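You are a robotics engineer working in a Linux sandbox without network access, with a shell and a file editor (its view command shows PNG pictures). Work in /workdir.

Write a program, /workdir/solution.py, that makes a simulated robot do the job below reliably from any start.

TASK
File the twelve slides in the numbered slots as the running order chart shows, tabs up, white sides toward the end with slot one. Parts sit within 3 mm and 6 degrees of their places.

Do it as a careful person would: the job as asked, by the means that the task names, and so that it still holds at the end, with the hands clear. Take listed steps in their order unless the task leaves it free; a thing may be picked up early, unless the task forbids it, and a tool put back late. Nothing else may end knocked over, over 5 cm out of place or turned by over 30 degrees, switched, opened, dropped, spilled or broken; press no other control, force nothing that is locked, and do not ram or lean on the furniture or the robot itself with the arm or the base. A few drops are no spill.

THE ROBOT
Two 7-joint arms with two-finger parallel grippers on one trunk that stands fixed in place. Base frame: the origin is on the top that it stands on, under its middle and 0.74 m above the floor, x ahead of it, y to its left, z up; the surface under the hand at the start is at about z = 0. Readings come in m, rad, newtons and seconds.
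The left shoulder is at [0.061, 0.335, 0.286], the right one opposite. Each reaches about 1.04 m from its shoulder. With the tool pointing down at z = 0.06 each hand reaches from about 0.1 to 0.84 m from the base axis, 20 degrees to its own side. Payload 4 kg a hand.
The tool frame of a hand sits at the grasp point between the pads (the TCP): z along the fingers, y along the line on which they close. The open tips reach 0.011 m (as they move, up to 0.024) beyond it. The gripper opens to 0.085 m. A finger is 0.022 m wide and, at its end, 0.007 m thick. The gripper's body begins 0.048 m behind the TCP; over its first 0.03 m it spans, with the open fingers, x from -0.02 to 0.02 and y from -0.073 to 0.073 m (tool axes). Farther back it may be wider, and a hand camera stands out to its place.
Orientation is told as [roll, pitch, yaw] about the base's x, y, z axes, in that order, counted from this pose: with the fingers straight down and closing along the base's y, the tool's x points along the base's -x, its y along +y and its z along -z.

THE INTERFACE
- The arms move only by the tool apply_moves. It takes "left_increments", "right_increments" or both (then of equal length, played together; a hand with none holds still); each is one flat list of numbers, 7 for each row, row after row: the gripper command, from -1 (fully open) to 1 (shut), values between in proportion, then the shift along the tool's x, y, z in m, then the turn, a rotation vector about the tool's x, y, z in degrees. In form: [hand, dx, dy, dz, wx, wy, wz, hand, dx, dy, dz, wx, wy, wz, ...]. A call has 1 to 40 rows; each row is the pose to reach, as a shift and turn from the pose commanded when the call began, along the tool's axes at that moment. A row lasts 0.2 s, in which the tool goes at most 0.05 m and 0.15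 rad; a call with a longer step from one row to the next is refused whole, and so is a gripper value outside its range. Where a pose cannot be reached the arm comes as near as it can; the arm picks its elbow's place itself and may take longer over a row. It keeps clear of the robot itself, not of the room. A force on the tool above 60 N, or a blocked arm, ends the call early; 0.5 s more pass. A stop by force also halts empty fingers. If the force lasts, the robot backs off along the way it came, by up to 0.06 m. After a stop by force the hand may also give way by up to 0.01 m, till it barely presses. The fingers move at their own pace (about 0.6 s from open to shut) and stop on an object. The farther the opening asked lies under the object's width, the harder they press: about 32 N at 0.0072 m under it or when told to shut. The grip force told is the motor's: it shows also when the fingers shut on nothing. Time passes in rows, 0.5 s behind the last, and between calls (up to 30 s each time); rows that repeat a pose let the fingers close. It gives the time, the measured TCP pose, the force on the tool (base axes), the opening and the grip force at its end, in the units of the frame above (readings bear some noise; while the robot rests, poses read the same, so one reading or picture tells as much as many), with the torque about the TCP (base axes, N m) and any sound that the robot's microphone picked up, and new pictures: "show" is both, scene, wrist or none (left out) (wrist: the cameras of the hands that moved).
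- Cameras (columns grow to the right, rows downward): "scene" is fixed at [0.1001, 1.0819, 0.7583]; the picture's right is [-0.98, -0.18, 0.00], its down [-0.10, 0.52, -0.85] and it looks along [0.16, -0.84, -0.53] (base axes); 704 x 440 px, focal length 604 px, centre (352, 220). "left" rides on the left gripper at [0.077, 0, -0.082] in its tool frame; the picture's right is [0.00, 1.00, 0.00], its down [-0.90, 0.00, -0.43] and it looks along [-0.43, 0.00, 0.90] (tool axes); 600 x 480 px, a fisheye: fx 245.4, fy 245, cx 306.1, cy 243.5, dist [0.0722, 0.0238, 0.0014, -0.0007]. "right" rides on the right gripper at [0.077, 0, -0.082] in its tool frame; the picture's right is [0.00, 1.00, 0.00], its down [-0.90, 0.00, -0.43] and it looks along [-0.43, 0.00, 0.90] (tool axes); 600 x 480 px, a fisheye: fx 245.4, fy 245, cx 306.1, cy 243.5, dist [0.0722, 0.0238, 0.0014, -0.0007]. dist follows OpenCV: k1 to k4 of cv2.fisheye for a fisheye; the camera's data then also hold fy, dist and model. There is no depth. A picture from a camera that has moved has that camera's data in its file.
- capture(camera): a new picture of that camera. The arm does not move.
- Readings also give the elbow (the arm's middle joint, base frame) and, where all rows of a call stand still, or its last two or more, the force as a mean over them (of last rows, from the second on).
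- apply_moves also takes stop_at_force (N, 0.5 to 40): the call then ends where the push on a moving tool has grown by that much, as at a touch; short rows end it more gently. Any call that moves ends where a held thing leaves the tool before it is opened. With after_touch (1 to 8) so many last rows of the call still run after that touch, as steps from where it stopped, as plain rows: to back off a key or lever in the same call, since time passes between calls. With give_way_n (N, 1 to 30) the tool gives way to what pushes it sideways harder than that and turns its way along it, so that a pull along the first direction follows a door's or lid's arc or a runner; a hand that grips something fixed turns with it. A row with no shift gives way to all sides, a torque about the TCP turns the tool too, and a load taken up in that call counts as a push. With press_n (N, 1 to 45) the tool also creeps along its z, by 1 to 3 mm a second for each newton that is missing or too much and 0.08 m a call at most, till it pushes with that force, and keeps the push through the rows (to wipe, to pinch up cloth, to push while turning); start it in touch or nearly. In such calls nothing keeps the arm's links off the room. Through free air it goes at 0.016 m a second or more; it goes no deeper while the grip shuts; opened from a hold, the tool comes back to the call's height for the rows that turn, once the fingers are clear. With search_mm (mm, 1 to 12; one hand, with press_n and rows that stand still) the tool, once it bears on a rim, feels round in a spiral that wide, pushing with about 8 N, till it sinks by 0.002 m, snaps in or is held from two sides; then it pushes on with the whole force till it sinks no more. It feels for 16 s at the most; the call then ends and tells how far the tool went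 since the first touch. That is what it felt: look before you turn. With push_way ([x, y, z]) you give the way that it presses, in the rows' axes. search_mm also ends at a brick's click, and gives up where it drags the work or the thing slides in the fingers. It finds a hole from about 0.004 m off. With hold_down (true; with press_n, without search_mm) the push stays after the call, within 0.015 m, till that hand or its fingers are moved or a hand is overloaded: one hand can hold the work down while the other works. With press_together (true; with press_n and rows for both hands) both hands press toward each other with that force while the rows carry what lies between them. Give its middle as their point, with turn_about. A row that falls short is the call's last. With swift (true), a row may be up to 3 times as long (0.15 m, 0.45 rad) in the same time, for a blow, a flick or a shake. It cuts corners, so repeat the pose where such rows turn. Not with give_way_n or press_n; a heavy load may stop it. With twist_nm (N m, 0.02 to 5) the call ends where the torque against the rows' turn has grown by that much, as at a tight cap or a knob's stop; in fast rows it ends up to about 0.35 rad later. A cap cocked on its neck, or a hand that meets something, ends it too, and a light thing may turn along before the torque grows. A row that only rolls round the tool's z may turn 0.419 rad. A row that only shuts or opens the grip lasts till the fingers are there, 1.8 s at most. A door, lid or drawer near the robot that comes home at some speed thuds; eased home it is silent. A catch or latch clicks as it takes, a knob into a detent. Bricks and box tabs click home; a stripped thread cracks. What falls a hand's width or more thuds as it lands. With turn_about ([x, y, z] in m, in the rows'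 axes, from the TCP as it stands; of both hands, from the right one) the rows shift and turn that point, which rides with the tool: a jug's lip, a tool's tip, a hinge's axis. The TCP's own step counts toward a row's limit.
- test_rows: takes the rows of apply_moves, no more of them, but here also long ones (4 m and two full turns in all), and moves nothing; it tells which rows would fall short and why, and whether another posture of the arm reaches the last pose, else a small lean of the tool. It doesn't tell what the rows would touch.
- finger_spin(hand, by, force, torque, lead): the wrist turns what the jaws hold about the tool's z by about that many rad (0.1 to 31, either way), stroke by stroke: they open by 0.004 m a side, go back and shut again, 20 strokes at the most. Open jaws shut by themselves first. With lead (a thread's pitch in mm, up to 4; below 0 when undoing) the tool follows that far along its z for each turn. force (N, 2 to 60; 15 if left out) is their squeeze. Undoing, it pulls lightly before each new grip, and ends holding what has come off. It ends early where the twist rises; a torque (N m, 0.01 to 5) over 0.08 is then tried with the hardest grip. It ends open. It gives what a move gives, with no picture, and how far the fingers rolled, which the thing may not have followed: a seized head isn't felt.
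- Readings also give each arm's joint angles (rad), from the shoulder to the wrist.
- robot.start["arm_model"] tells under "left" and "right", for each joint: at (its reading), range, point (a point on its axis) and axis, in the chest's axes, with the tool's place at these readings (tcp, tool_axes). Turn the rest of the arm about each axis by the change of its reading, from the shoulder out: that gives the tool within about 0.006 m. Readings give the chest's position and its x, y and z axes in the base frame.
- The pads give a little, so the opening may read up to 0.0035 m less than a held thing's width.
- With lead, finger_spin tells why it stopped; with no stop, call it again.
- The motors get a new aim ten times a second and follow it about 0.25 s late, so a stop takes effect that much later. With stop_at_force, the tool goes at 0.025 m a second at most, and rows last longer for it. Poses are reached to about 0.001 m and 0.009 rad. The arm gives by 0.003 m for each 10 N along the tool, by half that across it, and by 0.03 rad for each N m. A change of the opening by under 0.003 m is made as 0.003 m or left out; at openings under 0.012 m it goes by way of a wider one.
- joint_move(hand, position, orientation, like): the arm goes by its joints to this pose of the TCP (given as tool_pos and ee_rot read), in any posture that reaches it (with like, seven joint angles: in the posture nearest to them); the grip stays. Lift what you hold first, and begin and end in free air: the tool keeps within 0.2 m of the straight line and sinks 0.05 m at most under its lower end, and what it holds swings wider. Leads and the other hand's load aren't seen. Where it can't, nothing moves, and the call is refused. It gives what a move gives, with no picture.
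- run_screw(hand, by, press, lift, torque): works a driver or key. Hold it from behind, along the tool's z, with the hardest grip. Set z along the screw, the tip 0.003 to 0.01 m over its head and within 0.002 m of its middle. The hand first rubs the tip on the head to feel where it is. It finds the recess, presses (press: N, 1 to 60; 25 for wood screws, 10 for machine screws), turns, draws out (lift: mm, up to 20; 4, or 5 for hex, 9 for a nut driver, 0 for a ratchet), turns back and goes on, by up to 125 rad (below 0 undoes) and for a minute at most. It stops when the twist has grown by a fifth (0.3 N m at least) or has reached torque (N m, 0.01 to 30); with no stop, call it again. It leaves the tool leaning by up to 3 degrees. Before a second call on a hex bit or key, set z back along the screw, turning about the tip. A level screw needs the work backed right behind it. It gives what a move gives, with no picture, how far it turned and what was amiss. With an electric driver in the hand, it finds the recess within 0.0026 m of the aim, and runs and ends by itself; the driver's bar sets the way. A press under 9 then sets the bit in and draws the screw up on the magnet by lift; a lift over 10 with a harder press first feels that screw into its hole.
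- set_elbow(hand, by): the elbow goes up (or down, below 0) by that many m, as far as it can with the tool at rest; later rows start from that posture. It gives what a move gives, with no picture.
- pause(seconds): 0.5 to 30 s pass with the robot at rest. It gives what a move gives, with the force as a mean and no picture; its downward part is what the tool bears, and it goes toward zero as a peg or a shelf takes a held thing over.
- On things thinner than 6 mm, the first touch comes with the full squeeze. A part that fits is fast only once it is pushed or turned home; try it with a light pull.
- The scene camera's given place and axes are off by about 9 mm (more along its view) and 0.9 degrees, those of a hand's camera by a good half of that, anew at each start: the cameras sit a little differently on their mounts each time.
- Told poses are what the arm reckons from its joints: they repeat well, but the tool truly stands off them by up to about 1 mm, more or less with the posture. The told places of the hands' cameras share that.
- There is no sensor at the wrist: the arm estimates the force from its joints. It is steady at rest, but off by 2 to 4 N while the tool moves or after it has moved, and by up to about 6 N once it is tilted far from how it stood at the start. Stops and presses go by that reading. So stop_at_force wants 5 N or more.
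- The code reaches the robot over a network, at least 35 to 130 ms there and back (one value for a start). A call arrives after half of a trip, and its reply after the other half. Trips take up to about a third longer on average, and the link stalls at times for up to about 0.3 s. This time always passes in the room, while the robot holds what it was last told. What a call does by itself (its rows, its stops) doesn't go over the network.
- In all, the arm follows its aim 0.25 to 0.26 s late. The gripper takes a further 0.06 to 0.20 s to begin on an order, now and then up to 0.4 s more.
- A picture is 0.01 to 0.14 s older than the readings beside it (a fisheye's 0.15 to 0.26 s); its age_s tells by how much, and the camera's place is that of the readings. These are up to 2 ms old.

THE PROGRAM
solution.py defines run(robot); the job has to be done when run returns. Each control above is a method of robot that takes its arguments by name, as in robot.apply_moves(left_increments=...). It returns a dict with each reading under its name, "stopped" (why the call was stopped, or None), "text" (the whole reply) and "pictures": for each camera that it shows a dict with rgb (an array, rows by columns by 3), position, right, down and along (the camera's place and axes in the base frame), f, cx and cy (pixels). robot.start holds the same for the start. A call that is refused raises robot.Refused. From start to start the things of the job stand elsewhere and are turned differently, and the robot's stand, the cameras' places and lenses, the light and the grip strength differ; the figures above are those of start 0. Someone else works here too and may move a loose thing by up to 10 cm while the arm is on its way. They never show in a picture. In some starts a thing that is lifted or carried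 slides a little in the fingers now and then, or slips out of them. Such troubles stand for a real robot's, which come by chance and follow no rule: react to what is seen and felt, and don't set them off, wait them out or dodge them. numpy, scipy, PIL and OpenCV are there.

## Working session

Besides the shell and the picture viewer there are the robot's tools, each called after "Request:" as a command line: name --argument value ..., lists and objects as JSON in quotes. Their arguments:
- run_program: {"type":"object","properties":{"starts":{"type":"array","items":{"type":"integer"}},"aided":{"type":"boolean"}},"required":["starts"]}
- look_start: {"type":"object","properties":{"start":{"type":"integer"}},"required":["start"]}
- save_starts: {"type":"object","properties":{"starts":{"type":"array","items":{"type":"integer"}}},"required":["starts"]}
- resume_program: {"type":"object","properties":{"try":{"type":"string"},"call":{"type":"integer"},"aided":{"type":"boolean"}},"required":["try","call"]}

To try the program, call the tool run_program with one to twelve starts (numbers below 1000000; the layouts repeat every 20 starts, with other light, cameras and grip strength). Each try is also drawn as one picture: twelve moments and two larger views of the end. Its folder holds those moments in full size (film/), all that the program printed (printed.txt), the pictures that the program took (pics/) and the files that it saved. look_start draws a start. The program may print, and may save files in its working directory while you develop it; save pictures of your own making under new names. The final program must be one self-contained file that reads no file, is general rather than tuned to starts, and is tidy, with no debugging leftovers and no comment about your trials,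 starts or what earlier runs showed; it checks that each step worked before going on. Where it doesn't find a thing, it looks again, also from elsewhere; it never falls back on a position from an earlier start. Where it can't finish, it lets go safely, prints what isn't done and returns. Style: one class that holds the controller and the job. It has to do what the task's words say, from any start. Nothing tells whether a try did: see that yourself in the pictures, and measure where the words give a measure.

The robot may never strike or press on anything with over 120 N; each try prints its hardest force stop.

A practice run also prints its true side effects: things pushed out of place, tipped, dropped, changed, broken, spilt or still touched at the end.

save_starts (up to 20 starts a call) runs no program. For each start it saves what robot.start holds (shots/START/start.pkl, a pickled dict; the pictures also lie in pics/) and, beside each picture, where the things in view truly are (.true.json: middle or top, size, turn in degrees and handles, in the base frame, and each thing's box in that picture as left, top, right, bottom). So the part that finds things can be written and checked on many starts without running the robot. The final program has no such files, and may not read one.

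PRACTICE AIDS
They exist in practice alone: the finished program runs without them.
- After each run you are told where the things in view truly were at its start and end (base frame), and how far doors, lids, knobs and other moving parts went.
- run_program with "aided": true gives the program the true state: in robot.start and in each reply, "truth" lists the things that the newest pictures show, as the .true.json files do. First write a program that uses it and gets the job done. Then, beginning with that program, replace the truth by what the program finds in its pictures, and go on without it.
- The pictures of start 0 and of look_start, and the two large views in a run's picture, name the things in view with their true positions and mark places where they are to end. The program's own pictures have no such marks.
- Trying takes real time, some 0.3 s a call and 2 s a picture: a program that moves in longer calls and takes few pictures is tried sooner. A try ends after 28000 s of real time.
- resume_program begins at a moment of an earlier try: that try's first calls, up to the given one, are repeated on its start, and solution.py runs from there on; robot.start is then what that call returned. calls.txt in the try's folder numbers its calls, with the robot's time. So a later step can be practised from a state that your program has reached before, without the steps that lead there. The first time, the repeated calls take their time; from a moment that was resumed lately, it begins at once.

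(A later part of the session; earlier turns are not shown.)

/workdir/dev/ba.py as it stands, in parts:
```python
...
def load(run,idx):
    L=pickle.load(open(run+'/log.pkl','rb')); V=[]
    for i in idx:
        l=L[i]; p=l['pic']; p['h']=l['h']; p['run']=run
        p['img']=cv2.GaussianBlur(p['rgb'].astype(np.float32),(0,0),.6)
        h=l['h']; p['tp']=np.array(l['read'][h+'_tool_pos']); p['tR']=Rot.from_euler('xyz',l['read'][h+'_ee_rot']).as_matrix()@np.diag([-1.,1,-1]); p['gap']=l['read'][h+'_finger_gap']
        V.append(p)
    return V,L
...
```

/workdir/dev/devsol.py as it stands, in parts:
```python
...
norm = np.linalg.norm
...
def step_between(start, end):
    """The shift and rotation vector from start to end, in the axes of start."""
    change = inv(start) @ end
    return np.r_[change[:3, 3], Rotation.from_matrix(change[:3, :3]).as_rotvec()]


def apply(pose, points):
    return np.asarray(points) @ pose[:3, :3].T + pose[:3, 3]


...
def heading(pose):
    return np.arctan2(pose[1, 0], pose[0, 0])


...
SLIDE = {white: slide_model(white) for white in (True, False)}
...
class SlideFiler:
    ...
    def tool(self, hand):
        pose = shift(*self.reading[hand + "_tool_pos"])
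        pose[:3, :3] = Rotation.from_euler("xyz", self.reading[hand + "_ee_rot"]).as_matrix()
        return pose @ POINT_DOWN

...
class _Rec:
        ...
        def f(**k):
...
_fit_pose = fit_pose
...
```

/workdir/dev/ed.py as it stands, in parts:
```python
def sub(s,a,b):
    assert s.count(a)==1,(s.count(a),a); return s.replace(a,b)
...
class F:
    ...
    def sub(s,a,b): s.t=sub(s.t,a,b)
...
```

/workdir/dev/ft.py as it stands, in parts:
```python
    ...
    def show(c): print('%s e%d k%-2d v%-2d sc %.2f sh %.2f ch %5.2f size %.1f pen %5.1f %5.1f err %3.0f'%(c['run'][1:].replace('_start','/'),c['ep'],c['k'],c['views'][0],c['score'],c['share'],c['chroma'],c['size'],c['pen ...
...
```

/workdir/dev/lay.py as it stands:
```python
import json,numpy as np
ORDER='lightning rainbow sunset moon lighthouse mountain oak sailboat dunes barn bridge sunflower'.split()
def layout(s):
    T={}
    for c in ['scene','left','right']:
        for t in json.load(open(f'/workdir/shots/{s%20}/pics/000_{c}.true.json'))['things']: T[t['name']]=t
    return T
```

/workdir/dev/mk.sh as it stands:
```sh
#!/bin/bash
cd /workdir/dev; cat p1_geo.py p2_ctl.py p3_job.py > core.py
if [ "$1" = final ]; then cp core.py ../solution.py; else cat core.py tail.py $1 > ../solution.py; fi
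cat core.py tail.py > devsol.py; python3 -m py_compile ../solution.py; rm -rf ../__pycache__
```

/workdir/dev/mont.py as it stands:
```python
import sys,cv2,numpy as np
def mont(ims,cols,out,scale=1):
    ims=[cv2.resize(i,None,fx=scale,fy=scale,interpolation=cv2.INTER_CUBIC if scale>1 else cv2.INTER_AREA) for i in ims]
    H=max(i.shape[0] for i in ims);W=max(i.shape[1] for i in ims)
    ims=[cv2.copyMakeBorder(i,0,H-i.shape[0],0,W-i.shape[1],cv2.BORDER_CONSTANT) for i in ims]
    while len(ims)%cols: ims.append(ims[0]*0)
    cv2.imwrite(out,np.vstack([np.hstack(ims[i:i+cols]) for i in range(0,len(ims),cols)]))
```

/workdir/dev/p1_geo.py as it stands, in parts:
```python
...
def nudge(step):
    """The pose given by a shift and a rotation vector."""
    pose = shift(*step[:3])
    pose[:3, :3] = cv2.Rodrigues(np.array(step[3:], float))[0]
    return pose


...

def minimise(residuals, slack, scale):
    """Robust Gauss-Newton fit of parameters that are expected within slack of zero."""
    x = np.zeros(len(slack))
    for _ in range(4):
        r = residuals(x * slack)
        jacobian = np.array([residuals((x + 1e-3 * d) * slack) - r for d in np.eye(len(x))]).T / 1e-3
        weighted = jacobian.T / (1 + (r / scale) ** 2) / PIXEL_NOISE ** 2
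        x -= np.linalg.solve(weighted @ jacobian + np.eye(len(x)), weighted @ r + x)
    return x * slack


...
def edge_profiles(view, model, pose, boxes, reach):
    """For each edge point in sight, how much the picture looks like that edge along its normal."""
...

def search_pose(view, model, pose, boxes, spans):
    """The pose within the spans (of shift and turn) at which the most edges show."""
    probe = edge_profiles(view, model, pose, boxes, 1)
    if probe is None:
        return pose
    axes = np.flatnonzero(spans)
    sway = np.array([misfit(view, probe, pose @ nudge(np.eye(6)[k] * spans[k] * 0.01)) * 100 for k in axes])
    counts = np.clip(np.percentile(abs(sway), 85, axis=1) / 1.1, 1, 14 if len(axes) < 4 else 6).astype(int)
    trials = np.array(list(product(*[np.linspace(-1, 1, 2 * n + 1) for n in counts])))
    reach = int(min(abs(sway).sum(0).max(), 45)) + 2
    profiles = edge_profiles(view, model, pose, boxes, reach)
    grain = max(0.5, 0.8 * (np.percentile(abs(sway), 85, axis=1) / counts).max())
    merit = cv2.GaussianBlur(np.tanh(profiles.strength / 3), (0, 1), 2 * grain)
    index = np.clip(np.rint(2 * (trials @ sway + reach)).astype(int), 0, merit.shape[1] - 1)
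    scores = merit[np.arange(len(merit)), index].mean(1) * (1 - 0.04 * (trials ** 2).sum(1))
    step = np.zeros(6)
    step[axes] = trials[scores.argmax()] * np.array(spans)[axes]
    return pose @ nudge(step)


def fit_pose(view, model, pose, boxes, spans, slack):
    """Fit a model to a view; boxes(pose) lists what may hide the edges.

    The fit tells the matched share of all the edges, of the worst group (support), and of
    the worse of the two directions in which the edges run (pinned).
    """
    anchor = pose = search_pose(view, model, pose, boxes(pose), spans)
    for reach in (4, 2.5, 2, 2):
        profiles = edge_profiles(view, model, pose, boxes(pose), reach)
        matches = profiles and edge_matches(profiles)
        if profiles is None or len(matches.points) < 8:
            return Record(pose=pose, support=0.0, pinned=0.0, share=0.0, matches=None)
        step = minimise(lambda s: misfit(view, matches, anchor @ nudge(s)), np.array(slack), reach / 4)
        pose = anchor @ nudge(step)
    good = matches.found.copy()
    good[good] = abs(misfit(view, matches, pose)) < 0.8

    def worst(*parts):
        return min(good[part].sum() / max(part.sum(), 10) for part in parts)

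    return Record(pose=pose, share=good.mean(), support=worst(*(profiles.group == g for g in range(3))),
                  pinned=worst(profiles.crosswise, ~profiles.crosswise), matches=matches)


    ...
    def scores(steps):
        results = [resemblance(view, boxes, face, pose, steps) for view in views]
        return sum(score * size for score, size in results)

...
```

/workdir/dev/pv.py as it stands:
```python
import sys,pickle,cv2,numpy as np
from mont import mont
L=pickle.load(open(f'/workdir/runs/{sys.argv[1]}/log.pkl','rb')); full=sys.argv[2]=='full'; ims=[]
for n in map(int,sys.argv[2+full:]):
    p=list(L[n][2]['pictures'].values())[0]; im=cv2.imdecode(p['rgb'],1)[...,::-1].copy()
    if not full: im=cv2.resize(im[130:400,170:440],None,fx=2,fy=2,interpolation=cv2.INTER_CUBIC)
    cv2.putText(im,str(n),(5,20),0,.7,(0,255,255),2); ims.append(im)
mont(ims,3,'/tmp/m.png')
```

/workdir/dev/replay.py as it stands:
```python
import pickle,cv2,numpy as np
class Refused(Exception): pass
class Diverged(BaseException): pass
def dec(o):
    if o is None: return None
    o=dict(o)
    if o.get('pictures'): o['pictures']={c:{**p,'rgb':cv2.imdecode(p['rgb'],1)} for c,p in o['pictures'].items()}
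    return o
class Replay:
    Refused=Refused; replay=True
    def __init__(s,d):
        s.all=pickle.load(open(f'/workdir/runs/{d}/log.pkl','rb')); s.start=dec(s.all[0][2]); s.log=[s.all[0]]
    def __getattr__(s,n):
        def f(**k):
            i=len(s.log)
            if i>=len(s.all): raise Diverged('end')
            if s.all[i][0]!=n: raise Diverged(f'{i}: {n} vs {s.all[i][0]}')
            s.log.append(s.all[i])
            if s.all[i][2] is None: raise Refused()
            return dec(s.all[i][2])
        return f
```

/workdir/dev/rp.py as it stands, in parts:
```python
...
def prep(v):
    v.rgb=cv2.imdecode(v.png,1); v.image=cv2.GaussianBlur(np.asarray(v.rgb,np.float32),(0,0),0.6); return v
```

```bash
cd /workdir/dev; export OMP_NUM_THREADS=1 OPENBLAS_NUM_THREADS=1; ./ev.sh 021_start85; grep -n "hold #" ../runs/021_start85/printed.txt | awk '$0 ~ /1[0-9][0-9]\./' | head; cat ep.py | head -30; cat g2.py | head -30; cat mc.py | head -60
```

```text
== 021_start85
  seat #53 0.28 lean 0
  S2 FORCED DROP row 7 of 23 call 86
  inspect #116 guess 1.06 [0.277 0.173 0.08 ] -> 0.76 [0.296 0.163 0.048]
  S5 FORCED DROP row 32 of 36 call 238
  inspect #243 guess 1.08 [0.299 0.165 0.043] -> 0.98 [0.293 0.175 0.023]
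  FOUND 266 [0.342, 0.085, 0.031] tilt 0 err 2
  S9 FORCED DROP row 4 of 8 call 346
  S10 FORCED DROP row 3 of 19 call 413
  FOUND 429 [0.157, -0.218, 0.041] tilt 0 err 1
  S11 FORCED DROP row 1 of 36 call 458
  inspect #463 guess 1.21 [0.344 0.236 0.081] -> 0.50 [0.347 0.266 0.111]
[498][503][508][513][518]  hold #521 ok 1 sh 0.26 best 0.16 d [-0.1 -0.3 -0.3] [-0.1 -0.2 0.1]
[523][533][538]  hold #541 ok 1 sh 0.44 best 0.45 d [-0.9 -0.4 1.4] [-179.9 0. -1.4]
[619]  All twelve slides are filed.
206:   hold #541 ok 1 sh 0.44 best 0.45 d [-0.9 -0.4  1.4] [-179.9    0.    -1.4]
# search episodes of earlier runs, as snapshots that the present code can use
import sys,os,io,pickle,contextlib,importlib.util,numpy as np,cv2
from replay import *
import devsol as N
N._VERB=False
ORDER='lightning rainbow sunset moon lighthouse mountain oak sailboat dunes barn bridge sunflower'.split()
def own(d):
    sp=importlib.util.spec_from_file_location('m',f'/workdir/runs/{d}/solution.py'); S=importlib.util.module_from_spec(sp); sys.dont_write_bytecode=True; sp.loader.exec_module(S); return S
def snap(j):
    return dict(things=[(t.model.name,t.pose,{s:(x.number,x.facing) for s,x in t.content.items()}) for t in j.things],mount=dict(j.mount),white=dict(j.white),clutter=j.clutter)
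def episodes(d):
    c=f'/workdir/dev/cache/ep_{d}.pkl'
    if os.path.exists(c): return pickle.load(open(c,'rb'))
    S=own(d); r=Replay(d); E=[]; chart=[]; cur=[None]; racks=[]
    ca=S.cell_appearance
    def ca2(view,boxes,pose,cell):
        if not chart or chart[-1][0] is not view: chart.append((view,pose))
        return ca(view,boxes,pose,cell)
    S.cell_appearance=ca2
    D=S._Dev; look=D.look; search=D.search
    def look2(s,hand,picture=None):
        v=look(s,hand,picture); v.png=r.all[v.no][2]['pictures'][hand]['rgb']; v.truth=r.all[v.no][2].get('truth')
        if cur[0] is not None: cur[0]['views'].append(v)
        return v
    def search2(s,slide):
        cur[0]=e=dict(run=d,k=slide.number,lies=slide.lies,state=snap(s),views=[],call=len(r.log),found=None); E.append(e)
        if FAST(e): return skip(s,e)
        e['found']=search(s,slide); cur[0]=None; return e['found']
    text=open(f'/workdir/runs/{d}/printed.txt').read()
    FAST=lambda e: False
from mc import *
import sys
def P(c,n,u):
    n=np.array(n,float); n/=N.norm(n); u=np.array(u,float); u-=n*(u@n); u/=N.norm(u); p=N.shift(*c); p[:3,:3]=np.array([n,np.cross(u,n),u]).T; return p
CASES=[('41 slant',1,3,P((0.2897,0.3493,0.0333),[0.51,0.24,-0.83],[-0.58,0.81,-0.13])),
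('1 diamond',1,3,P((0.3254,0.0832,0.0473),[.91,.36,.23],[-.39,.51,.77])),
('2 low step',2,1,P((0.3643,0.3277,0.0181),[.06,-.02,-1],[.97,-.23,.06])),
('8 boxed',8,0,P((0.0843,0.0399,0.0015),[0,0,-1],[.99,-.16,0])),
('5 in file',5,3,P((0.3272,0.1111,0.0243),[0.64,0.33,0.7],[0.48,-0.88,-0.03])),
('54 lean',14,10,P((0.2739,-0.0547,0.0124),[0.33,0.06,-0.94],[0.38,0.91,0.19])),
('55 diamond',15,3,P((0.2561,0.0211,0.0464),[-0.39,0.84,-0.39],[-0.77,-0.06,0.64]))]
if __name__=='__main__':
  for name,s,k,p in CASES:
    j=world(s,k); x=j.slides[k]; j.note_loose(x,None); t=time.time(); O=options(j,x,p)
    print(name,len(O),'t %.1f'%(time.time()-t),'overlap %.4f'%N.clearance(N.apply(p,N.SLIDE_CORNERS),j.solids()+[N.TABLE]).min(),[(round(c,1),w.hand[0],bool(w.spots),w.grasp.width,round(np.degrees(np.arccos(-(p@w.grasp.pose)[2,2])))) for c,w in O[:3]])
    t=time.time(); d=next(j.drags(x,p),None); print('   drag',d and (d[0],d[2].round(3)),'%.1f'%(time.time()-t))
  print(len(N.LOOSE_GRASPS))
import sys,pickle,time,numpy as np,devsol as N
from lay import *
from collections import Counter
def world(s,k):
    st=pickle.load(open(f'/workdir/shots/{s}/start.pkl','rb')); j=N.SlideFiler(N.Record(start=st)); T=layout(s)
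    def P(t,dy): return N.shift(*t['centre'][:2])@N.turn(N.Z,np.radians(t['yaw']+dy))
    j.file=N.Record(model=N.FILE,pose=P(T['slide file'],0)@N.shift(y=0.0103),content={}); c=T.get('running order chart',dict(centre=[.68,0],yaw=-90))
    j.chart=N.Record(model=N.CHART,pose=P(c,90)@N.shift(x=-.097),content={}); S=[T[n+' slide'] for n in ORDER]
    for idx in ([1,8,4,6,3,10],[11,0,9,7,2,5]):
        m=np.mean([S[i]['centre'] for i in idx],0); r=N.Record(model=N.RACK,pose=N.shift(*m[:2])@N.turn(N.Z,np.radians(S[idx[0]]['yaw']+90)),content={}); j.racks.append(r)
        for slot,i in enumerate(idx): r.content[slot]=N.Record(holder=r,slot=slot,facing=np.eye(4),number=i,failed=[])
    j.things=[j.chart,*j.racks,j.file]; j.slides=sorted((x for r in j.racks for x in r.content.values()),key=lambda x:x.number); j.clutter=np.zeros((0,3))
    for x in j.slides[:k]: j.note_loose(x,None); j.note_put(x,j.home(x))
    return j
def options(j,x,pose):
    ways=j.upright_ways(x)+[N.Record(hand=h,grasp=g,spots=[],cost=7) for h in N.HANDS for g in N.LOOSE_GRASPS]
    c=np.array([j.picking_cost(x,pose,w) for w in ways]); return [(c[k],ways[k]) for k in c.argsort() if c[k]<np.inf]
if __name__=='__main__':
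  rng=np.random.default_rng(0); C=Counter()
  for s in range(20):
    for _ in range(8):
        k=rng.integers(12); j=world(s,k); x=j.slides[k]; a=j.place(x)[:3,3]; b=j.place(j.home(x))[:3,3]; j.note_loose(x,None)
        while True:
            p=a+(b-a)*rng.uniform()+rng.normal(0,.05,3); pose=N.shift(p[0],p[1],.0015)@j.flat(rng.choice([-1,1]),rng.uniform(0,7))
            if N.clearance(N.apply(pose,N.grid(0,np.linspace(-.025,.025,5),np.linspace(-.025,.025,5))),j.solids()).min()>0: break
        t=time.time(); O=options(j,x,pose); t=time.time()-t
        kind='none' if not O else 'direct' if O[0][1].spots else 'diag' if O[0][1].grasp.width>.06 else 'lift'
        if not O and next(j.drags(x,pose),None): kind='drag'
        C[kind]+=1
        if kind in('none','drag','diag'): print(s,k,p[:2].round(3),kind,len(O),round(t,1))
  print(C)
```

```bash
cd /workdir/dev; export OMP_NUM_THREADS=1 OPENBLAS_NUM_THREADS=1; sed -n 8,30p ../runs/021_start80/printed.txt | cut -c1-170; python3 - <<'P'
import pickle
L=pickle.load(open('/workdir/runs/021_start80/log.pkl','rb'))
print([i for i,l in enumerate(L) if l[0]=='capture'][-6:])
P
python3 pv.py 021_start80 $(python3 -c "
import pickle
L=pickle.load(open('/workdir/runs/021_start80/log.pkl','rb'))
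print(*[i for i,l in enumerate(L) if l[0]=='capture'][-3:])")
```

```text
  insert file 1  call 59
   hold #60 ok 1 sh 0.96 best 0.91 d [ 0.3  0.4 -0.3] [-0.1  0.3 -0.1]
   fit #60 file pin 0.98 sh 0.99 n 106 d [4.1 4.5 1.4] [-0.1 -0.5 -0. ]
   hold #63 ok 1 sh 0.98 best 0.91 d [-0.2 -0.1 -0.2] [0.2 0.  0.1]
   fit #63 file pin 1.00 sh 1.00 n 121 d [ 2.1 -0.1 -1.2] [-0.   0.2  0. ]
   fit #69 file pin 1.00 sh 1.00 n 153 d [-0.1  0.   0. ] [ 0.1  0.1 -0. ]
   seat #69 0.77 lean 0
SLIDE 2 call 72 right white lean 0 t 125
   fit #73 rack pin 1.00 sh 1.00 n 109 d [0.2 0.4 0.6] [ 0.1  0.  -0.4]
   seat #73 0.73 lean 0
   hold #80 ok 1 sh 0.88 best 0.90 d [-0.   0.5 -1.1] [-0.1  0.5 -0.4]
  insert file 2  call 82
  FORCED DROP row 3 of 30 call 82
   SOUND ['heard: thud']
Slide 2 slipped out of the fingers; looking for it.
   inspect #91 guess 1.64 [0.229 0.323 0.034] -> 1.69 [0.229 0.323 0.034]
  FOUND call 101 [0.2288 0.3234 0.0339] n [0.74 0.3  0.6 ] up [-0.4   0.92  0.03] true [0.229, 0.324, 0.037] yaw -156.0 tilt 90 z [0.016, 0.057] cpu 28
  FAIL 2 slide 2 has fallen where it can't be picked up call 101 true [0.229, 0.324, 0.037] yaw -156.0 tilt 90 z [0.016, 0.057]
The job is not done: slide 2 has fallen where it can't be picked up. Slides not filed: [2, 3, 4, 5, 6, 7, 8, 9, 10, 11, 12].
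  cpu 40.0 calls 102
                                                                                                                                                                          
[80, 88, 91, 94, 97, 100]
```

View /tmp/m.png

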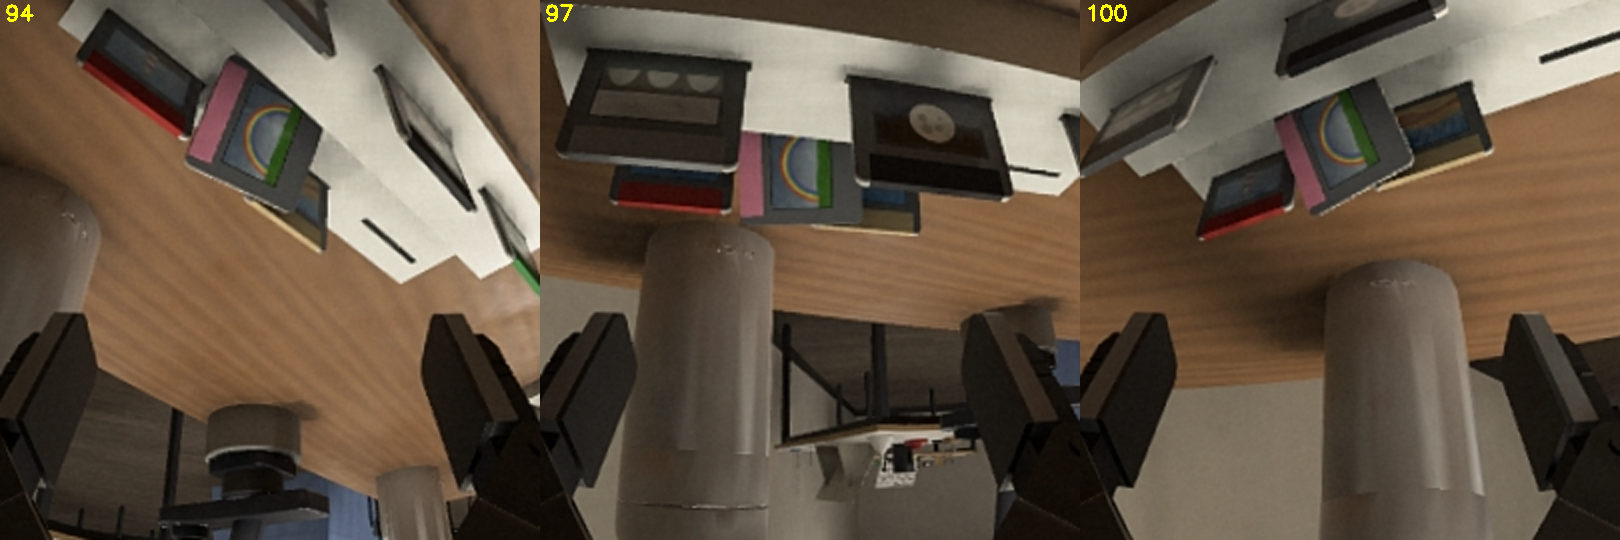

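```bash
cd /workdir/dev; cat ed.py; cat mc3.py; cat g3.py | head -30; mkdir -p old/v21; cp p1_geo.py p2_ctl.py p3_job.py old/v21/
```

```text
def sub(s,a,b):
    assert s.count(a)==1,(s.count(a),a); return s.replace(a,b)
def block(s,a,b,new):
    assert s.count(a)==1,(s.count(a),a); i=s.index(a); j=s.index(b,i); return s[:i]+new+s[j:]
class F:
    def __init__(s,n): s.n=n
    def __enter__(s): s.t=open(s.n).read(); return s
    def __exit__(s,e,*a):
        if e is None: open(s.n,'w').write(s.t)
    def sub(s,a,b): s.t=sub(s.t,a,b)
    def block(s,a,b,n): s.t=block(s.t,a,b,n)
from mc import *
from multiprocessing import Pool
L=pickle.load(open('cache/hard.pkl','rb'))
if 'exact' in sys.argv: N.SlideFiler.bulk=lambda s: s.solids()+N.carried(s.chart.pose,N.CHART.bulk)
def one(c):
    s,k,w,p=c; j=world(s,k); x=j.slides[k]; j.note_loose(x,None); t=time.time(); O=options(j,x,p); t=time.time()-t
    h=min(j.racks+[j.file],key=lambda h:N.clearance(p[:3,3],N.carried(h.pose,h.model.solids))); q=N.inv(h.pose)@p
    return len(O),'%s s%d k%d %s at %s n %s r %.2f t %.0f'%(w,s,k,h.model.name,(q[:3,3]*1000).round(),q[:3,0].round(1),min(N.norm((p[:3,3]-a.shoulder)[:2]) for a in j.arms.values()),t)
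if __name__=='__main__':
    R=Pool(2).map(one,L); print([r[0] for r in R])
    if 'v' in sys.argv: print('\n'.join(r[1] for r in R if r[0]==0))
from g2 import *
from itertools import product
from devsol import turn,shift,X,Y,Z,rad,apply,clearance
def overlap(g,half):
    # length of the slide's edge that lies within the pad
    t=np.linspace(-.024,.024,49); q=apply(N.inv(g),np.c_[0*t,0*t,t]); return ((abs(q[:,0])<.0105)&(q[:,2]<N.TIP-.0005)&(q[:,2]>N.TIP-.035)).sum()
for name,s,k,p in CASES[:4]:
    j=world(s,k); x=j.slides[k]; j.note_loose(x,None); R=[]; boxes=j.solids(x)+[N.TABLE]
    for q,lean,along,bite in product(range(2),range(-180,180,10),np.arange(-.03,.031,.004),(.0015,.004,.007,.012)):
        g0=N.lifting_grasp(0,along,rad(lean),bite,0); g=turn(X,q*np.pi/2)@g0; pick=p@g
        if pick[2,2]>-.4: continue
        ov=overlap(g0,0)
        if ov<7: continue
        fr=[clearance(apply(shift(z=h)@pick,N.finger_points(.05)),boxes).min() for h in (.003,.009)]
        for spin in (0,np.pi):
            pk=pick@turn(Z,spin); hr=(clearance(apply(pk,N.HAND_SPHERES[:,:3]),boxes)-N.HAND_SPHERES[:,3])
            R.append((min(fr[0],fr[1]-.002,hr.min()-.002),q,lean,round(along,3),bite,int(spin),ov,np.round(fr,4),hr.min().round(4),hr.argmin(),[j.attainable(h,pk,-1) for h in N.HANDS],[j.attainable(h,pk,.004) for h in N.HANDS]))
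    R.sort(key=lambda r:-r[0]); print(name,len(R))
    for r in R[:7]: print('  ',*r[1:])
```

```bash
cd /workdir/dev; export OMP_NUM_THREADS=1 OPENBLAS_NUM_THREADS=1; cat > /tmp/e.py <<'P'
from ed import F
with F('p1_geo.py') as f:
    f.sub('''def minimise(residuals, slack, scale):
    """Robust Gauss-Newton fit of parameters that are expected within slack of zero."""
    x = np.zeros(len(slack))
''','''def minimise(residuals, slack, scale, start=0.0):
    """Robust Gauss-Newton fit of parameters that are expected within slack of zero."""
    x = start / slack
''')
    f.sub('''def search_pose(view, model, pose, boxes, spans):
    """The pose within the spans (of shift and turn) at which the most edges show."""
    probe = edge_profiles(view, model, pose, boxes, 1)
    if probe is None:
        return pose
''','''def search_step(view, model, pose, boxes, spans):
    """The step from the pose, within the spans (of shift and turn), after which the most edges show."""
    step = np.zeros(6)
    probe = edge_profiles(view, model, pose, boxes, 1)
    if probe is None:
        return step
''')
    f.sub('''    step = np.zeros(6)
    step[axes] = trials[scores.argmax()] * np.array(spans)[axes]
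    return pose @ nudge(step)
''','''    step[axes] = trials[scores.argmax()] * np.array(spans)[axes]
    return step
''')
    f.sub('''    anchor = pose = search_pose(view, model, pose, boxes(pose), spans)
''','''    anchor, step = pose, search_step(view, model, pose, boxes(pose), spans)
    pose = anchor @ nudge(step)
''')
    f.sub("np.array(slack), reach / 4)","np.array(slack), reach / 4, step)")
P
python3 /tmp/e.py 2>&1 || (cp /tmp/e.py e_.py; python3 e_.py); ./mk.sh; cat rp.py
```

```text
Traceback (most recent call last):
  File "/tmp/e.py", line 1, in <module>
    from ed import F
ModuleNotFoundError: No module named 'ed'
# replay a run with its own program; cache views with their fits
import sys,os,pickle,io,contextlib,importlib.util,numpy as np,cv2
from replay import *
def load(d):
    c=f'/tmp/rp_{d}.pkl'
    if os.path.exists(c): return pickle.load(open(c,'rb'))
    sp=importlib.util.spec_from_file_location('m',f'/workdir/runs/{d}/solution.py'); S=importlib.util.module_from_spec(sp); sys.dont_write_bytecode=True; sp.loader.exec_module(S)
    r=Replay(d); f0=S.fit_pose
    def fp(view,model,pose,boxes,**k):
        f=f0(view,model,pose,boxes,**k); view.calls=getattr(view,'calls',[])+[dict(name=model.name,white=model is S.SLIDE[True],pose0=pose,boxes=boxes(f.pose),fit=f,k=k)]; return f
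    S.fit_pose=fp
    with contextlib.redirect_stdout(io.StringIO()):
        j=S._Dev(r)
        try: j.run()
        except (Diverged,Exception) as e: print(repr(e),file=sys.stderr)
    V={}
    for v in j.views:
        v.fits=None; e=r.all[v.no][2]; v.truth=e.get('truth'); v.png=e['pictures'][v.hand]['rgb']; v.image=None; V[v.no]=v
    pickle.dump(V,open(c,'wb')); return V
def prep(v):
    v.rgb=cv2.imdecode(v.png,1); v.image=cv2.GaussianBlur(np.asarray(v.rgb,np.float32),(0,0),0.6); return v
```

```bash
cd /workdir/dev; export OMP_NUM_THREADS=1 OPENBLAS_NUM_THREADS=1; cat > k1.py <<'P'
from rp import *
import devsol as N
N._VERB=False
V=load(sys.argv[1]); M={'file':N.FILE,'rack':N.RACK,'chart':N.CHART}
from collections import defaultdict
D=defaultdict(list)
for no,v in V.items():
    if not hasattr(v,'calls'): continue
    prep(v); v.fits=[]
    for c in v.calls[:6]:
        m=M.get(c['name']) or N.SLIDE[c['white']]
        f=N._fit_pose(v,m,c['pose0'],lambda _:c['boxes'],**c['k']); o=c['fit']
        kind=[n for n in('LOOSE','CLOSE','STILL','IN_HAND','AT_REST') if getattr(N,n)==c['k']][0]
        d=N.step_between(o.pose,f.pose); D[kind,c['name']].append([o.share,f.share,*abs(d[:3]*1000)])
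        if kind=='STILL' and N.norm(d[:3])>.0008: print(no,c['name'],'old',(N.step_between(c['pose0'],o.pose)[:3]*1000).round(1),'new',(N.step_between(c['pose0'],f.pose)[:3]*1000).round(1),round(o.share,2),round(f.share,2))
    v.image=v.rgb=None
for k,a in D.items():
    a=np.array(a); g=a[:,0]>.8; print(k,len(a),g.sum(),a[g].mean(0).round(2),np.percentile(a[g,2:],95,axis=0).round(1) if g.any() else '','bad',a[~g,:2].mean(0).round(2) if (~g).any() else '')
P
time python3 k1.py 021_start82
```

```text
222 file old [1.6 1.5 0.7] new [-0.   1.1 -0.2] 1.0 1.0
514 rack old [ 1.6 -1.9 -0.2] new [ 0.9 -0.4 -0.2] 0.95 0.93
519 rack old [-0.5 -1.9  0.3] new [-0.  -0.4  0.3] 0.98 0.98
524 rack old [ 0.5 -1.7 -0.3] new [-0.  -0.2 -0.3] 0.98 1.0
549 rack old [ 1.2 -2.  -0.1] new [ 0.7 -0.5 -0.1] 0.95 0.95
554 rack old [-0.1 -1.8  0. ] new [-0.  -0.3  0. ] 1.0 1.0
564 rack old [ 0.2 -1.8  0. ] new [ 0.2 -0.3  0. ] 0.98 1.0
569 rack old [-0.1 -1.5 -0. ] new [-0.  -0.2 -0. ] 0.96 0.98
581 rack old [-1.3  0.5  0.1] new [-0.5 -0.5  0.7] 0.76 0.76
584 rack old [ 1.7 -1.8 -0.6] new [ 1.1 -0.5 -0.5] 1.0 1.0
589 rack old [-0.6 -1.8  0.3] new [-0.1 -0.2  0.3] 0.98 0.98
594 rack old [ 0.1 -1.8  0. ] new [ 0.1 -0.3  0.1] 1.0 1.0
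599 rack old [ 0.1 -1.5  0.1] new [ 0.1 -0.2  0.1] 0.98 0.96
616 rack old [0.6 2.  0.6] new [-0.6 -0.  -0.1] 0.89 0.72
619 rack old [ 0.7 -2.   0.4] new [ 0.6 -0.4  0.4] 1.0 0.98
629 rack old [ 0.  -2.  -0.1] new [ 0.  -0.5 -0.1] 0.98 0.98
634 rack old [-0.1 -1.8  0.1] new [-0.  -0.2  0. ] 0.96 1.0
726 rack old [ 0.5 -1.9  0.1] new [ 0.6 -0.4  0.1] 0.96 0.93
731 rack old [ 0.7 -1.8 -0.3] new [ 0.3 -0.3 -0.3] 0.96 0.98
761 rack old [ 0.7 -2.   0.3] new [ 0.7 -0.4  0.3] 0.98 0.98
766 rack old [ 0.4 -1.9  0. ] new [ 0.4 -0.3  0. ] 1.0 1.0
793 rack old [-1.   4.  -0.3] new [0.6 1.2 0.9] 1.0 0.87
801 rack old [ 0.7 -1.9 -0.4] new [ 0.2 -0.4 -0.3] 0.96 1.0
806 rack old [-0.1 -1.8 -0.2] new [-0.1 -0.2 -0.2] 1.0 1.0
831 rack old [ 0.4 -2.   0. ] new [ 0.4 -0.5 -0. ] 1.0 0.98
836 rack old [ 0.5 -1.9  0.2] new [ 0.5 -0.4  0.2] 1.0 0.98
889 rack old [-0.2 -0.5  0.4] new [ 0.8 -0.4  0.5] 0.98 1.0
894 rack old [ 1.5 -2.  -0.1] new [ 0.8 -0.5 -0.1] 1.0 1.0
899 rack old [-0.1 -1.9 -0.1] new [-0.1 -0.3 -0.1] 1.0 1.0
921 rack old [0.6 2.3 0.6] new [0.9 1.2 0.7] 0.89 0.86
924 rack old [ 1.4 -2.1  0. ] new [ 0.9 -0.6  0. ] 0.98 0.98
929 rack old [-0.3 -1.9  0.1] new [-0.3 -0.3  0.1] 1.0 1.0
939 rack old [-1.6 -0.1  1.1] new [-1.5  0.   0. ] 1.0 0.0
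944 rack old [ 1.4 -1.6 -0.3] new [ 0.9 -0.3 -0.3] 0.98 1.0
959 rack old [ 0.7 -1.9  0.3] new [ 0.7 -0.3  0.3] 1.0 0.98
964 rack old [ 0.9 -1.8 -0.2] new [ 0.4 -0.2 -0.2] 1.0 1.0
('LOOSE', 'chart') 5 1 [1.   1.   0.01 0.   0.02] [0. 0. 0.] bad [0.52 0.52]
('LOOSE', 'rack') 33 17 [0.98 0.98 2.05 1.42 2.54] [6.7 5.4 6.9] bad [0.62 0.58]
('STILL', 'chart') 3 2 [0.99 0.99 0.02 0.   0.01] [0. 0. 0.] bad [0.69 0.69]
('CLOSE', 'chart') 1 1 [1. 1. 0. 0. 0.] [0. 0. 0.] bad 
('STILL', 'rack') 103 100 [0.98 0.97 0.2  0.56 0.04] [0.6 1.6 0.1] bad [0.76 0.76]
('IN_HAND', 'slide') 242 230 [0.94 0.94 0.02 0.   0.01] [0.1 0.  0. ] bad [0.75 0.75]
('STILL', 'file') 36 36 [1.   1.   0.07 0.03 0.05] [0.2 0.1 0.1] bad 
('AT_REST', 'slide') 241 31 [0.9  0.91 0.09 0.04 0.06] [0.3 0.1 0.2] bad [0.4  0.41]
('CLOSE', 'rack') 6 6 [0.97 0.97 0.02 1.37 0.01] [0.1 6.  0. ] bad 
real	3m58.113s
user	3m56.518s
sys	0m3.189s
```

```bash
cd /workdir/dev; export OMP_NUM_THREADS=1 OPENBLAS_NUM_THREADS=1; cat > k2.py <<'P'
from rp import *
import devsol as N
V=load(sys.argv[1])
for no,v in V.items():
    if no<int(sys.argv[2]) or no>int(sys.argv[3]): continue
    for c in getattr(v,'calls',[]):
        if c['name'] in('rack','file') and c['fit'].matches and c['fit'].share>.85:
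            f=c['fit']; s=v.camera[:3,3]-N.apply(f.pose,f.matches.points); e=s[:,2]/N.norm(s,axis=1)
            T=[t for t in v.truth if t['name']=='viewing rack']; 
            print(no,c['name'],'steep %.2f max %.2f'%(np.median(e),e.max()),'tool tilt %.0f'%np.degrees(np.arccos(-v.tool[2,2])),'cam z %.3f'%v.camera[2,3],(f.pose[:3,3]*1000).round(1),round(np.degrees(N.heading(f.pose)),1),len(e))
P
python3 k2.py 021_start82 120 200; python3 k2.py 021_start82 400 430;  python3 k2.py 021_start82 500 530; python3 k2.py 021_start82 670 730
```

```text
135 rack steep 0.50 max 0.67 tool tilt 44 cam z 0.118 [ 378.3 -127.7    0.6] -31.7 99
138 rack steep 0.40 max 0.47 tool tilt 43 cam z 0.076 [ 3.782e+02 -1.277e+02  3.000e-01] -31.9 58
143 rack steep 0.40 max 0.47 tool tilt 44 cam z 0.075 [ 3.783e+02 -1.272e+02 -2.000e-01] -32.0 58
148 rack steep 0.40 max 0.47 tool tilt 43 cam z 0.076 [ 378.4 -127.3    0.5] -32.2 58
153 rack steep 0.39 max 0.46 tool tilt 44 cam z 0.075 [ 3.780e+02 -1.267e+02  2.000e-01] -32.1 58
158 rack steep 0.39 max 0.46 tool tilt 43 cam z 0.075 [ 378.3 -127.1    0.4] -32.2 58
164 rack steep 0.51 max 0.68 tool tilt 43 cam z 0.121 [ 378.5 -127.6    0.5] -31.8 96
167 rack steep 0.87 max 1.00 tool tilt 0 cam z 0.199 [ 3.771e+02 -1.292e+02  1.000e-01] -31.8 88
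177 file steep 0.64 max 0.94 tool tilt 0 cam z 0.199 [159.7 197.9   0.3] 21.5 99
180 file steep 0.61 max 0.92 tool tilt 1 cam z 0.178 [ 1.596e+02  1.978e+02 -1.000e-01] 21.5 114
186 file steep 0.70 max 0.94 tool tilt 1 cam z 0.203 [159.3 197.7   0.3] 21.5 125
189 rack steep 0.88 max 1.00 tool tilt 0 cam z 0.222 [ 377.6 -129.4   -0. ] -31.7 90
199 file steep 0.68 max 0.95 tool tilt 0 cam z 0.198 [159.8 197.9   0.3] 21.4 117
411 rack steep 0.29 max 0.53 tool tilt 55 cam z 0.091 [ 3.770e+02 -1.274e+02 -2.000e-01] -31.1 116
414 rack steep 0.20 max 0.25 tool tilt 55 cam z 0.047 [ 3.760e+02 -1.268e+02 -1.000e-01] -31.0 67
420 rack steep 0.38 max 0.54 tool tilt 54 cam z 0.093 [ 376.7 -127.3   -0.4] -31.1 108
425 rack steep 0.86 max 0.99 tool tilt 0 cam z 0.199 [ 3.766e+02 -1.294e+02  1.000e-01] -31.6 92
511 rack steep 0.44 max 0.71 tool tilt 55 cam z 0.090 [ 3.750e+02 -1.309e+02  3.000e-01] -31.7 72
514 rack steep 0.12 max 0.19 tool tilt 55 cam z 0.049 [ 3.753e+02 -1.333e+02  1.000e-01] -32.2 43
519 rack steep 0.15 max 0.24 tool tilt 54 cam z 0.053 [ 373.8 -134.6    0.5] -32.5 47
524 rack steep 0.15 max 0.25 tool tilt 54 cam z 0.053 [ 3.733e+02 -1.363e+02  2.000e-01] -33.0 46
529 rack steep 0.16 max 0.26 tool tilt 53 cam z 0.053 [ 3.729e+02 -1.362e+02  2.000e-01] -33.0 47
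675 rack steep 0.28 max 0.53 tool tilt 56 cam z 0.090 [ 3.769e+02 -1.272e+02 -1.000e-01] -31.1 114
678 rack steep 0.20 max 0.24 tool tilt 56 cam z 0.046 [ 375.9 -126.6   -0. ] -31.2 68
684 rack steep 0.36 max 0.52 tool tilt 56 cam z 0.089 [ 3.765e+02 -1.272e+02 -2.000e-01] -31.1 105
689 rack steep 0.86 max 1.00 tool tilt 0 cam z 0.198 [ 3.768e+02 -1.294e+02  1.000e-01] -31.7 93
723 rack steep 0.45 max 0.72 tool tilt 55 cam z 0.092 [ 3.751e+02 -1.311e+02  1.000e-01] -31.6 72
726 rack steep 0.14 max 0.22 tool tilt 55 cam z 0.051 [ 3.745e+02 -1.331e+02  2.000e-01] -32.1 45
```

```bash
cd /workdir/dev; cat x_skip.py; echo ----; cat x_probe.py; echo ----; cat x_move.py; tail -5 ../runs/021_start80/calls.txt; head -3 ../runs/021_start80/calls.txt
```

```text
_fs = SlideFiler.file_slide
def _skip(s, slide):
    try: _fs(s, slide)
    except RuntimeError as e:
        print('FAIL', slide.number + 1, e, 'call', len(s.robot.log))
        if s.held and s.gripping(s.held.hand): raise
        if s.held:
            hand = s.held.hand; s.held = None; s.set_fingers(hand, APPROACH_OPENING)
            s.slide_to(hand, shift(z=max(0.25 - s.tool(hand)[2, 3], 0)) @ s.tool(hand)); s.look(hand)
SlideFiler.file_slide = _skip
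----
def run(robot):
    j = SlideFiler.__new__(SlideFiler); j.robot = robot; j.reading = robot.start; j.parked = set()
    j.opening = {'left': HOLD_OPENING, 'right': FULL_OPENING}; h = 'left'
    T0 = j.tool(h); F = turn(Z, rad(25))
    def at(x, y, z): return shift(*(F[:3, :3] @ np.array([x, y, z]) / 1000)) @ T0
    def rep(tag): print(tag, np.round(F[:3, :3].T @ (j.tool(h)[:3, 3] - T0[:3, 3]) * 1000, 1), np.round(F[:3, :3].T @ j.reading['left_force'], 1), (j.reading['stopped'] or '')[:20])
    for z in range(1, 10):
        j.play(h, [at(0, 0, -z)] * 3); rep('step')
    j.slide_to(h, at(0, 0, 6), 0.005)
    for x, y in ((0, 0), (0, 0), (0, .6), (0, -.6), (0, 1.2), (0, -1.2), (.8, 0), (-.8, 0), (1.6, 0), (-1.6, 0)):
        j.feel_to(h, at(x, y, 3)); j.feel_to(h, at(x, y, 0)); j.feel_to(h, at(x, y, -16), 0.003); rep('feel %s %s' % (x, y))
        j.slide_to(h, shift(z=T0[2, 3] + 0.006 - j.tool(h)[2, 3]) @ j.tool(h), 0.005)
    for k in range(6):
        j.slide_to(h, at(0, 0, 26), 0.005); j.feel_to(h, at(0, 0, 23)); j.feel_to(h, at(0, 0, 20)); j.feel_to(h, at(0, 0, 4), 0.003); rep('air')
    print(' ' * 2500)
----

_mv = Record(rng=None, todo=None)
def _fake(s, thing, tag):
    for _ in range(200):
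        r = _mv.rng.uniform(.03, .1); a = _mv.rng.uniform(0, 7); pose = shift(r * np.cos(a), r * np.sin(a)) @ thing.pose @ turn(Z, _mv.rng.uniform(-.3, .3))
        pts = apply(pose, np.vstack([apply(c, grid([-h[0], 0, h[0]], [-h[1], 0, h[1]], 0)) for c, h in thing.model.solids]))
        if clearance(pts, s.body + [b for t in s.things if t is not thing for b in carried(t.pose, t.model.solids)]).min() > .025 and .15 < pose[0, 3] < .45 + .2 * (thing is s.chart):
            print('  FAKE', tag, thing.model.name, 'by %.3f' % r, 'true', thing.pose[:2, 3].round(4), 'call', len(s.robot.log)); thing.pose = pose; return
def _wrap(name, before):
    old = getattr(SlideFiler, name)
    def new(s, *a):
        if _mv.rng is None:
            _mv.rng = np.random.default_rng(int(np.asarray(s.robot.start['pictures']['scene']['rgb']).sum())); k = _mv.rng.choice(12, 6, replace=False).tolist(); _mv.todo = {('f', n) for n in k[:3]} | {('i', n) for n in k[3:]} | {'rack', 'chart'}
        before(s, *a); return old(s, *a)
    setattr(SlideFiler, name, new)
def _once(key, s, thing):
    if key in _mv.todo: _mv.todo.remove(key); _fake(s, thing, key)
_wrap('plan', lambda s, slide: _once(('f', slide.number), s, slide.holder))
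_wrap('deliver', lambda s: _once(('i', s.held.slide.number), s, s.file))
_wrap('study_rack', lambda s, hand, rack: _once('rack', s, rack))
_wrap('read_chart', lambda s: _once('chart', s, s.chart))
_rl = SlideFiler.relocate
def _relocate(s, thing, hand):
    ok = _rl(s, thing, hand); print('  RELOC', thing.model.name, ok, thing.pose[:2, 3].round(4), 'call', len(s.robot.log)); return ok
SlideFiler.relocate = _relocate
97 190.7 s capture
98 190.8 s test_rows
99 193.3 s apply_moves
100 193.4 s capture
101 206.3 s apply_moves
1 9.0 s apply_moves
2 9.1 s capture
3 10.5 s apply_moves
```

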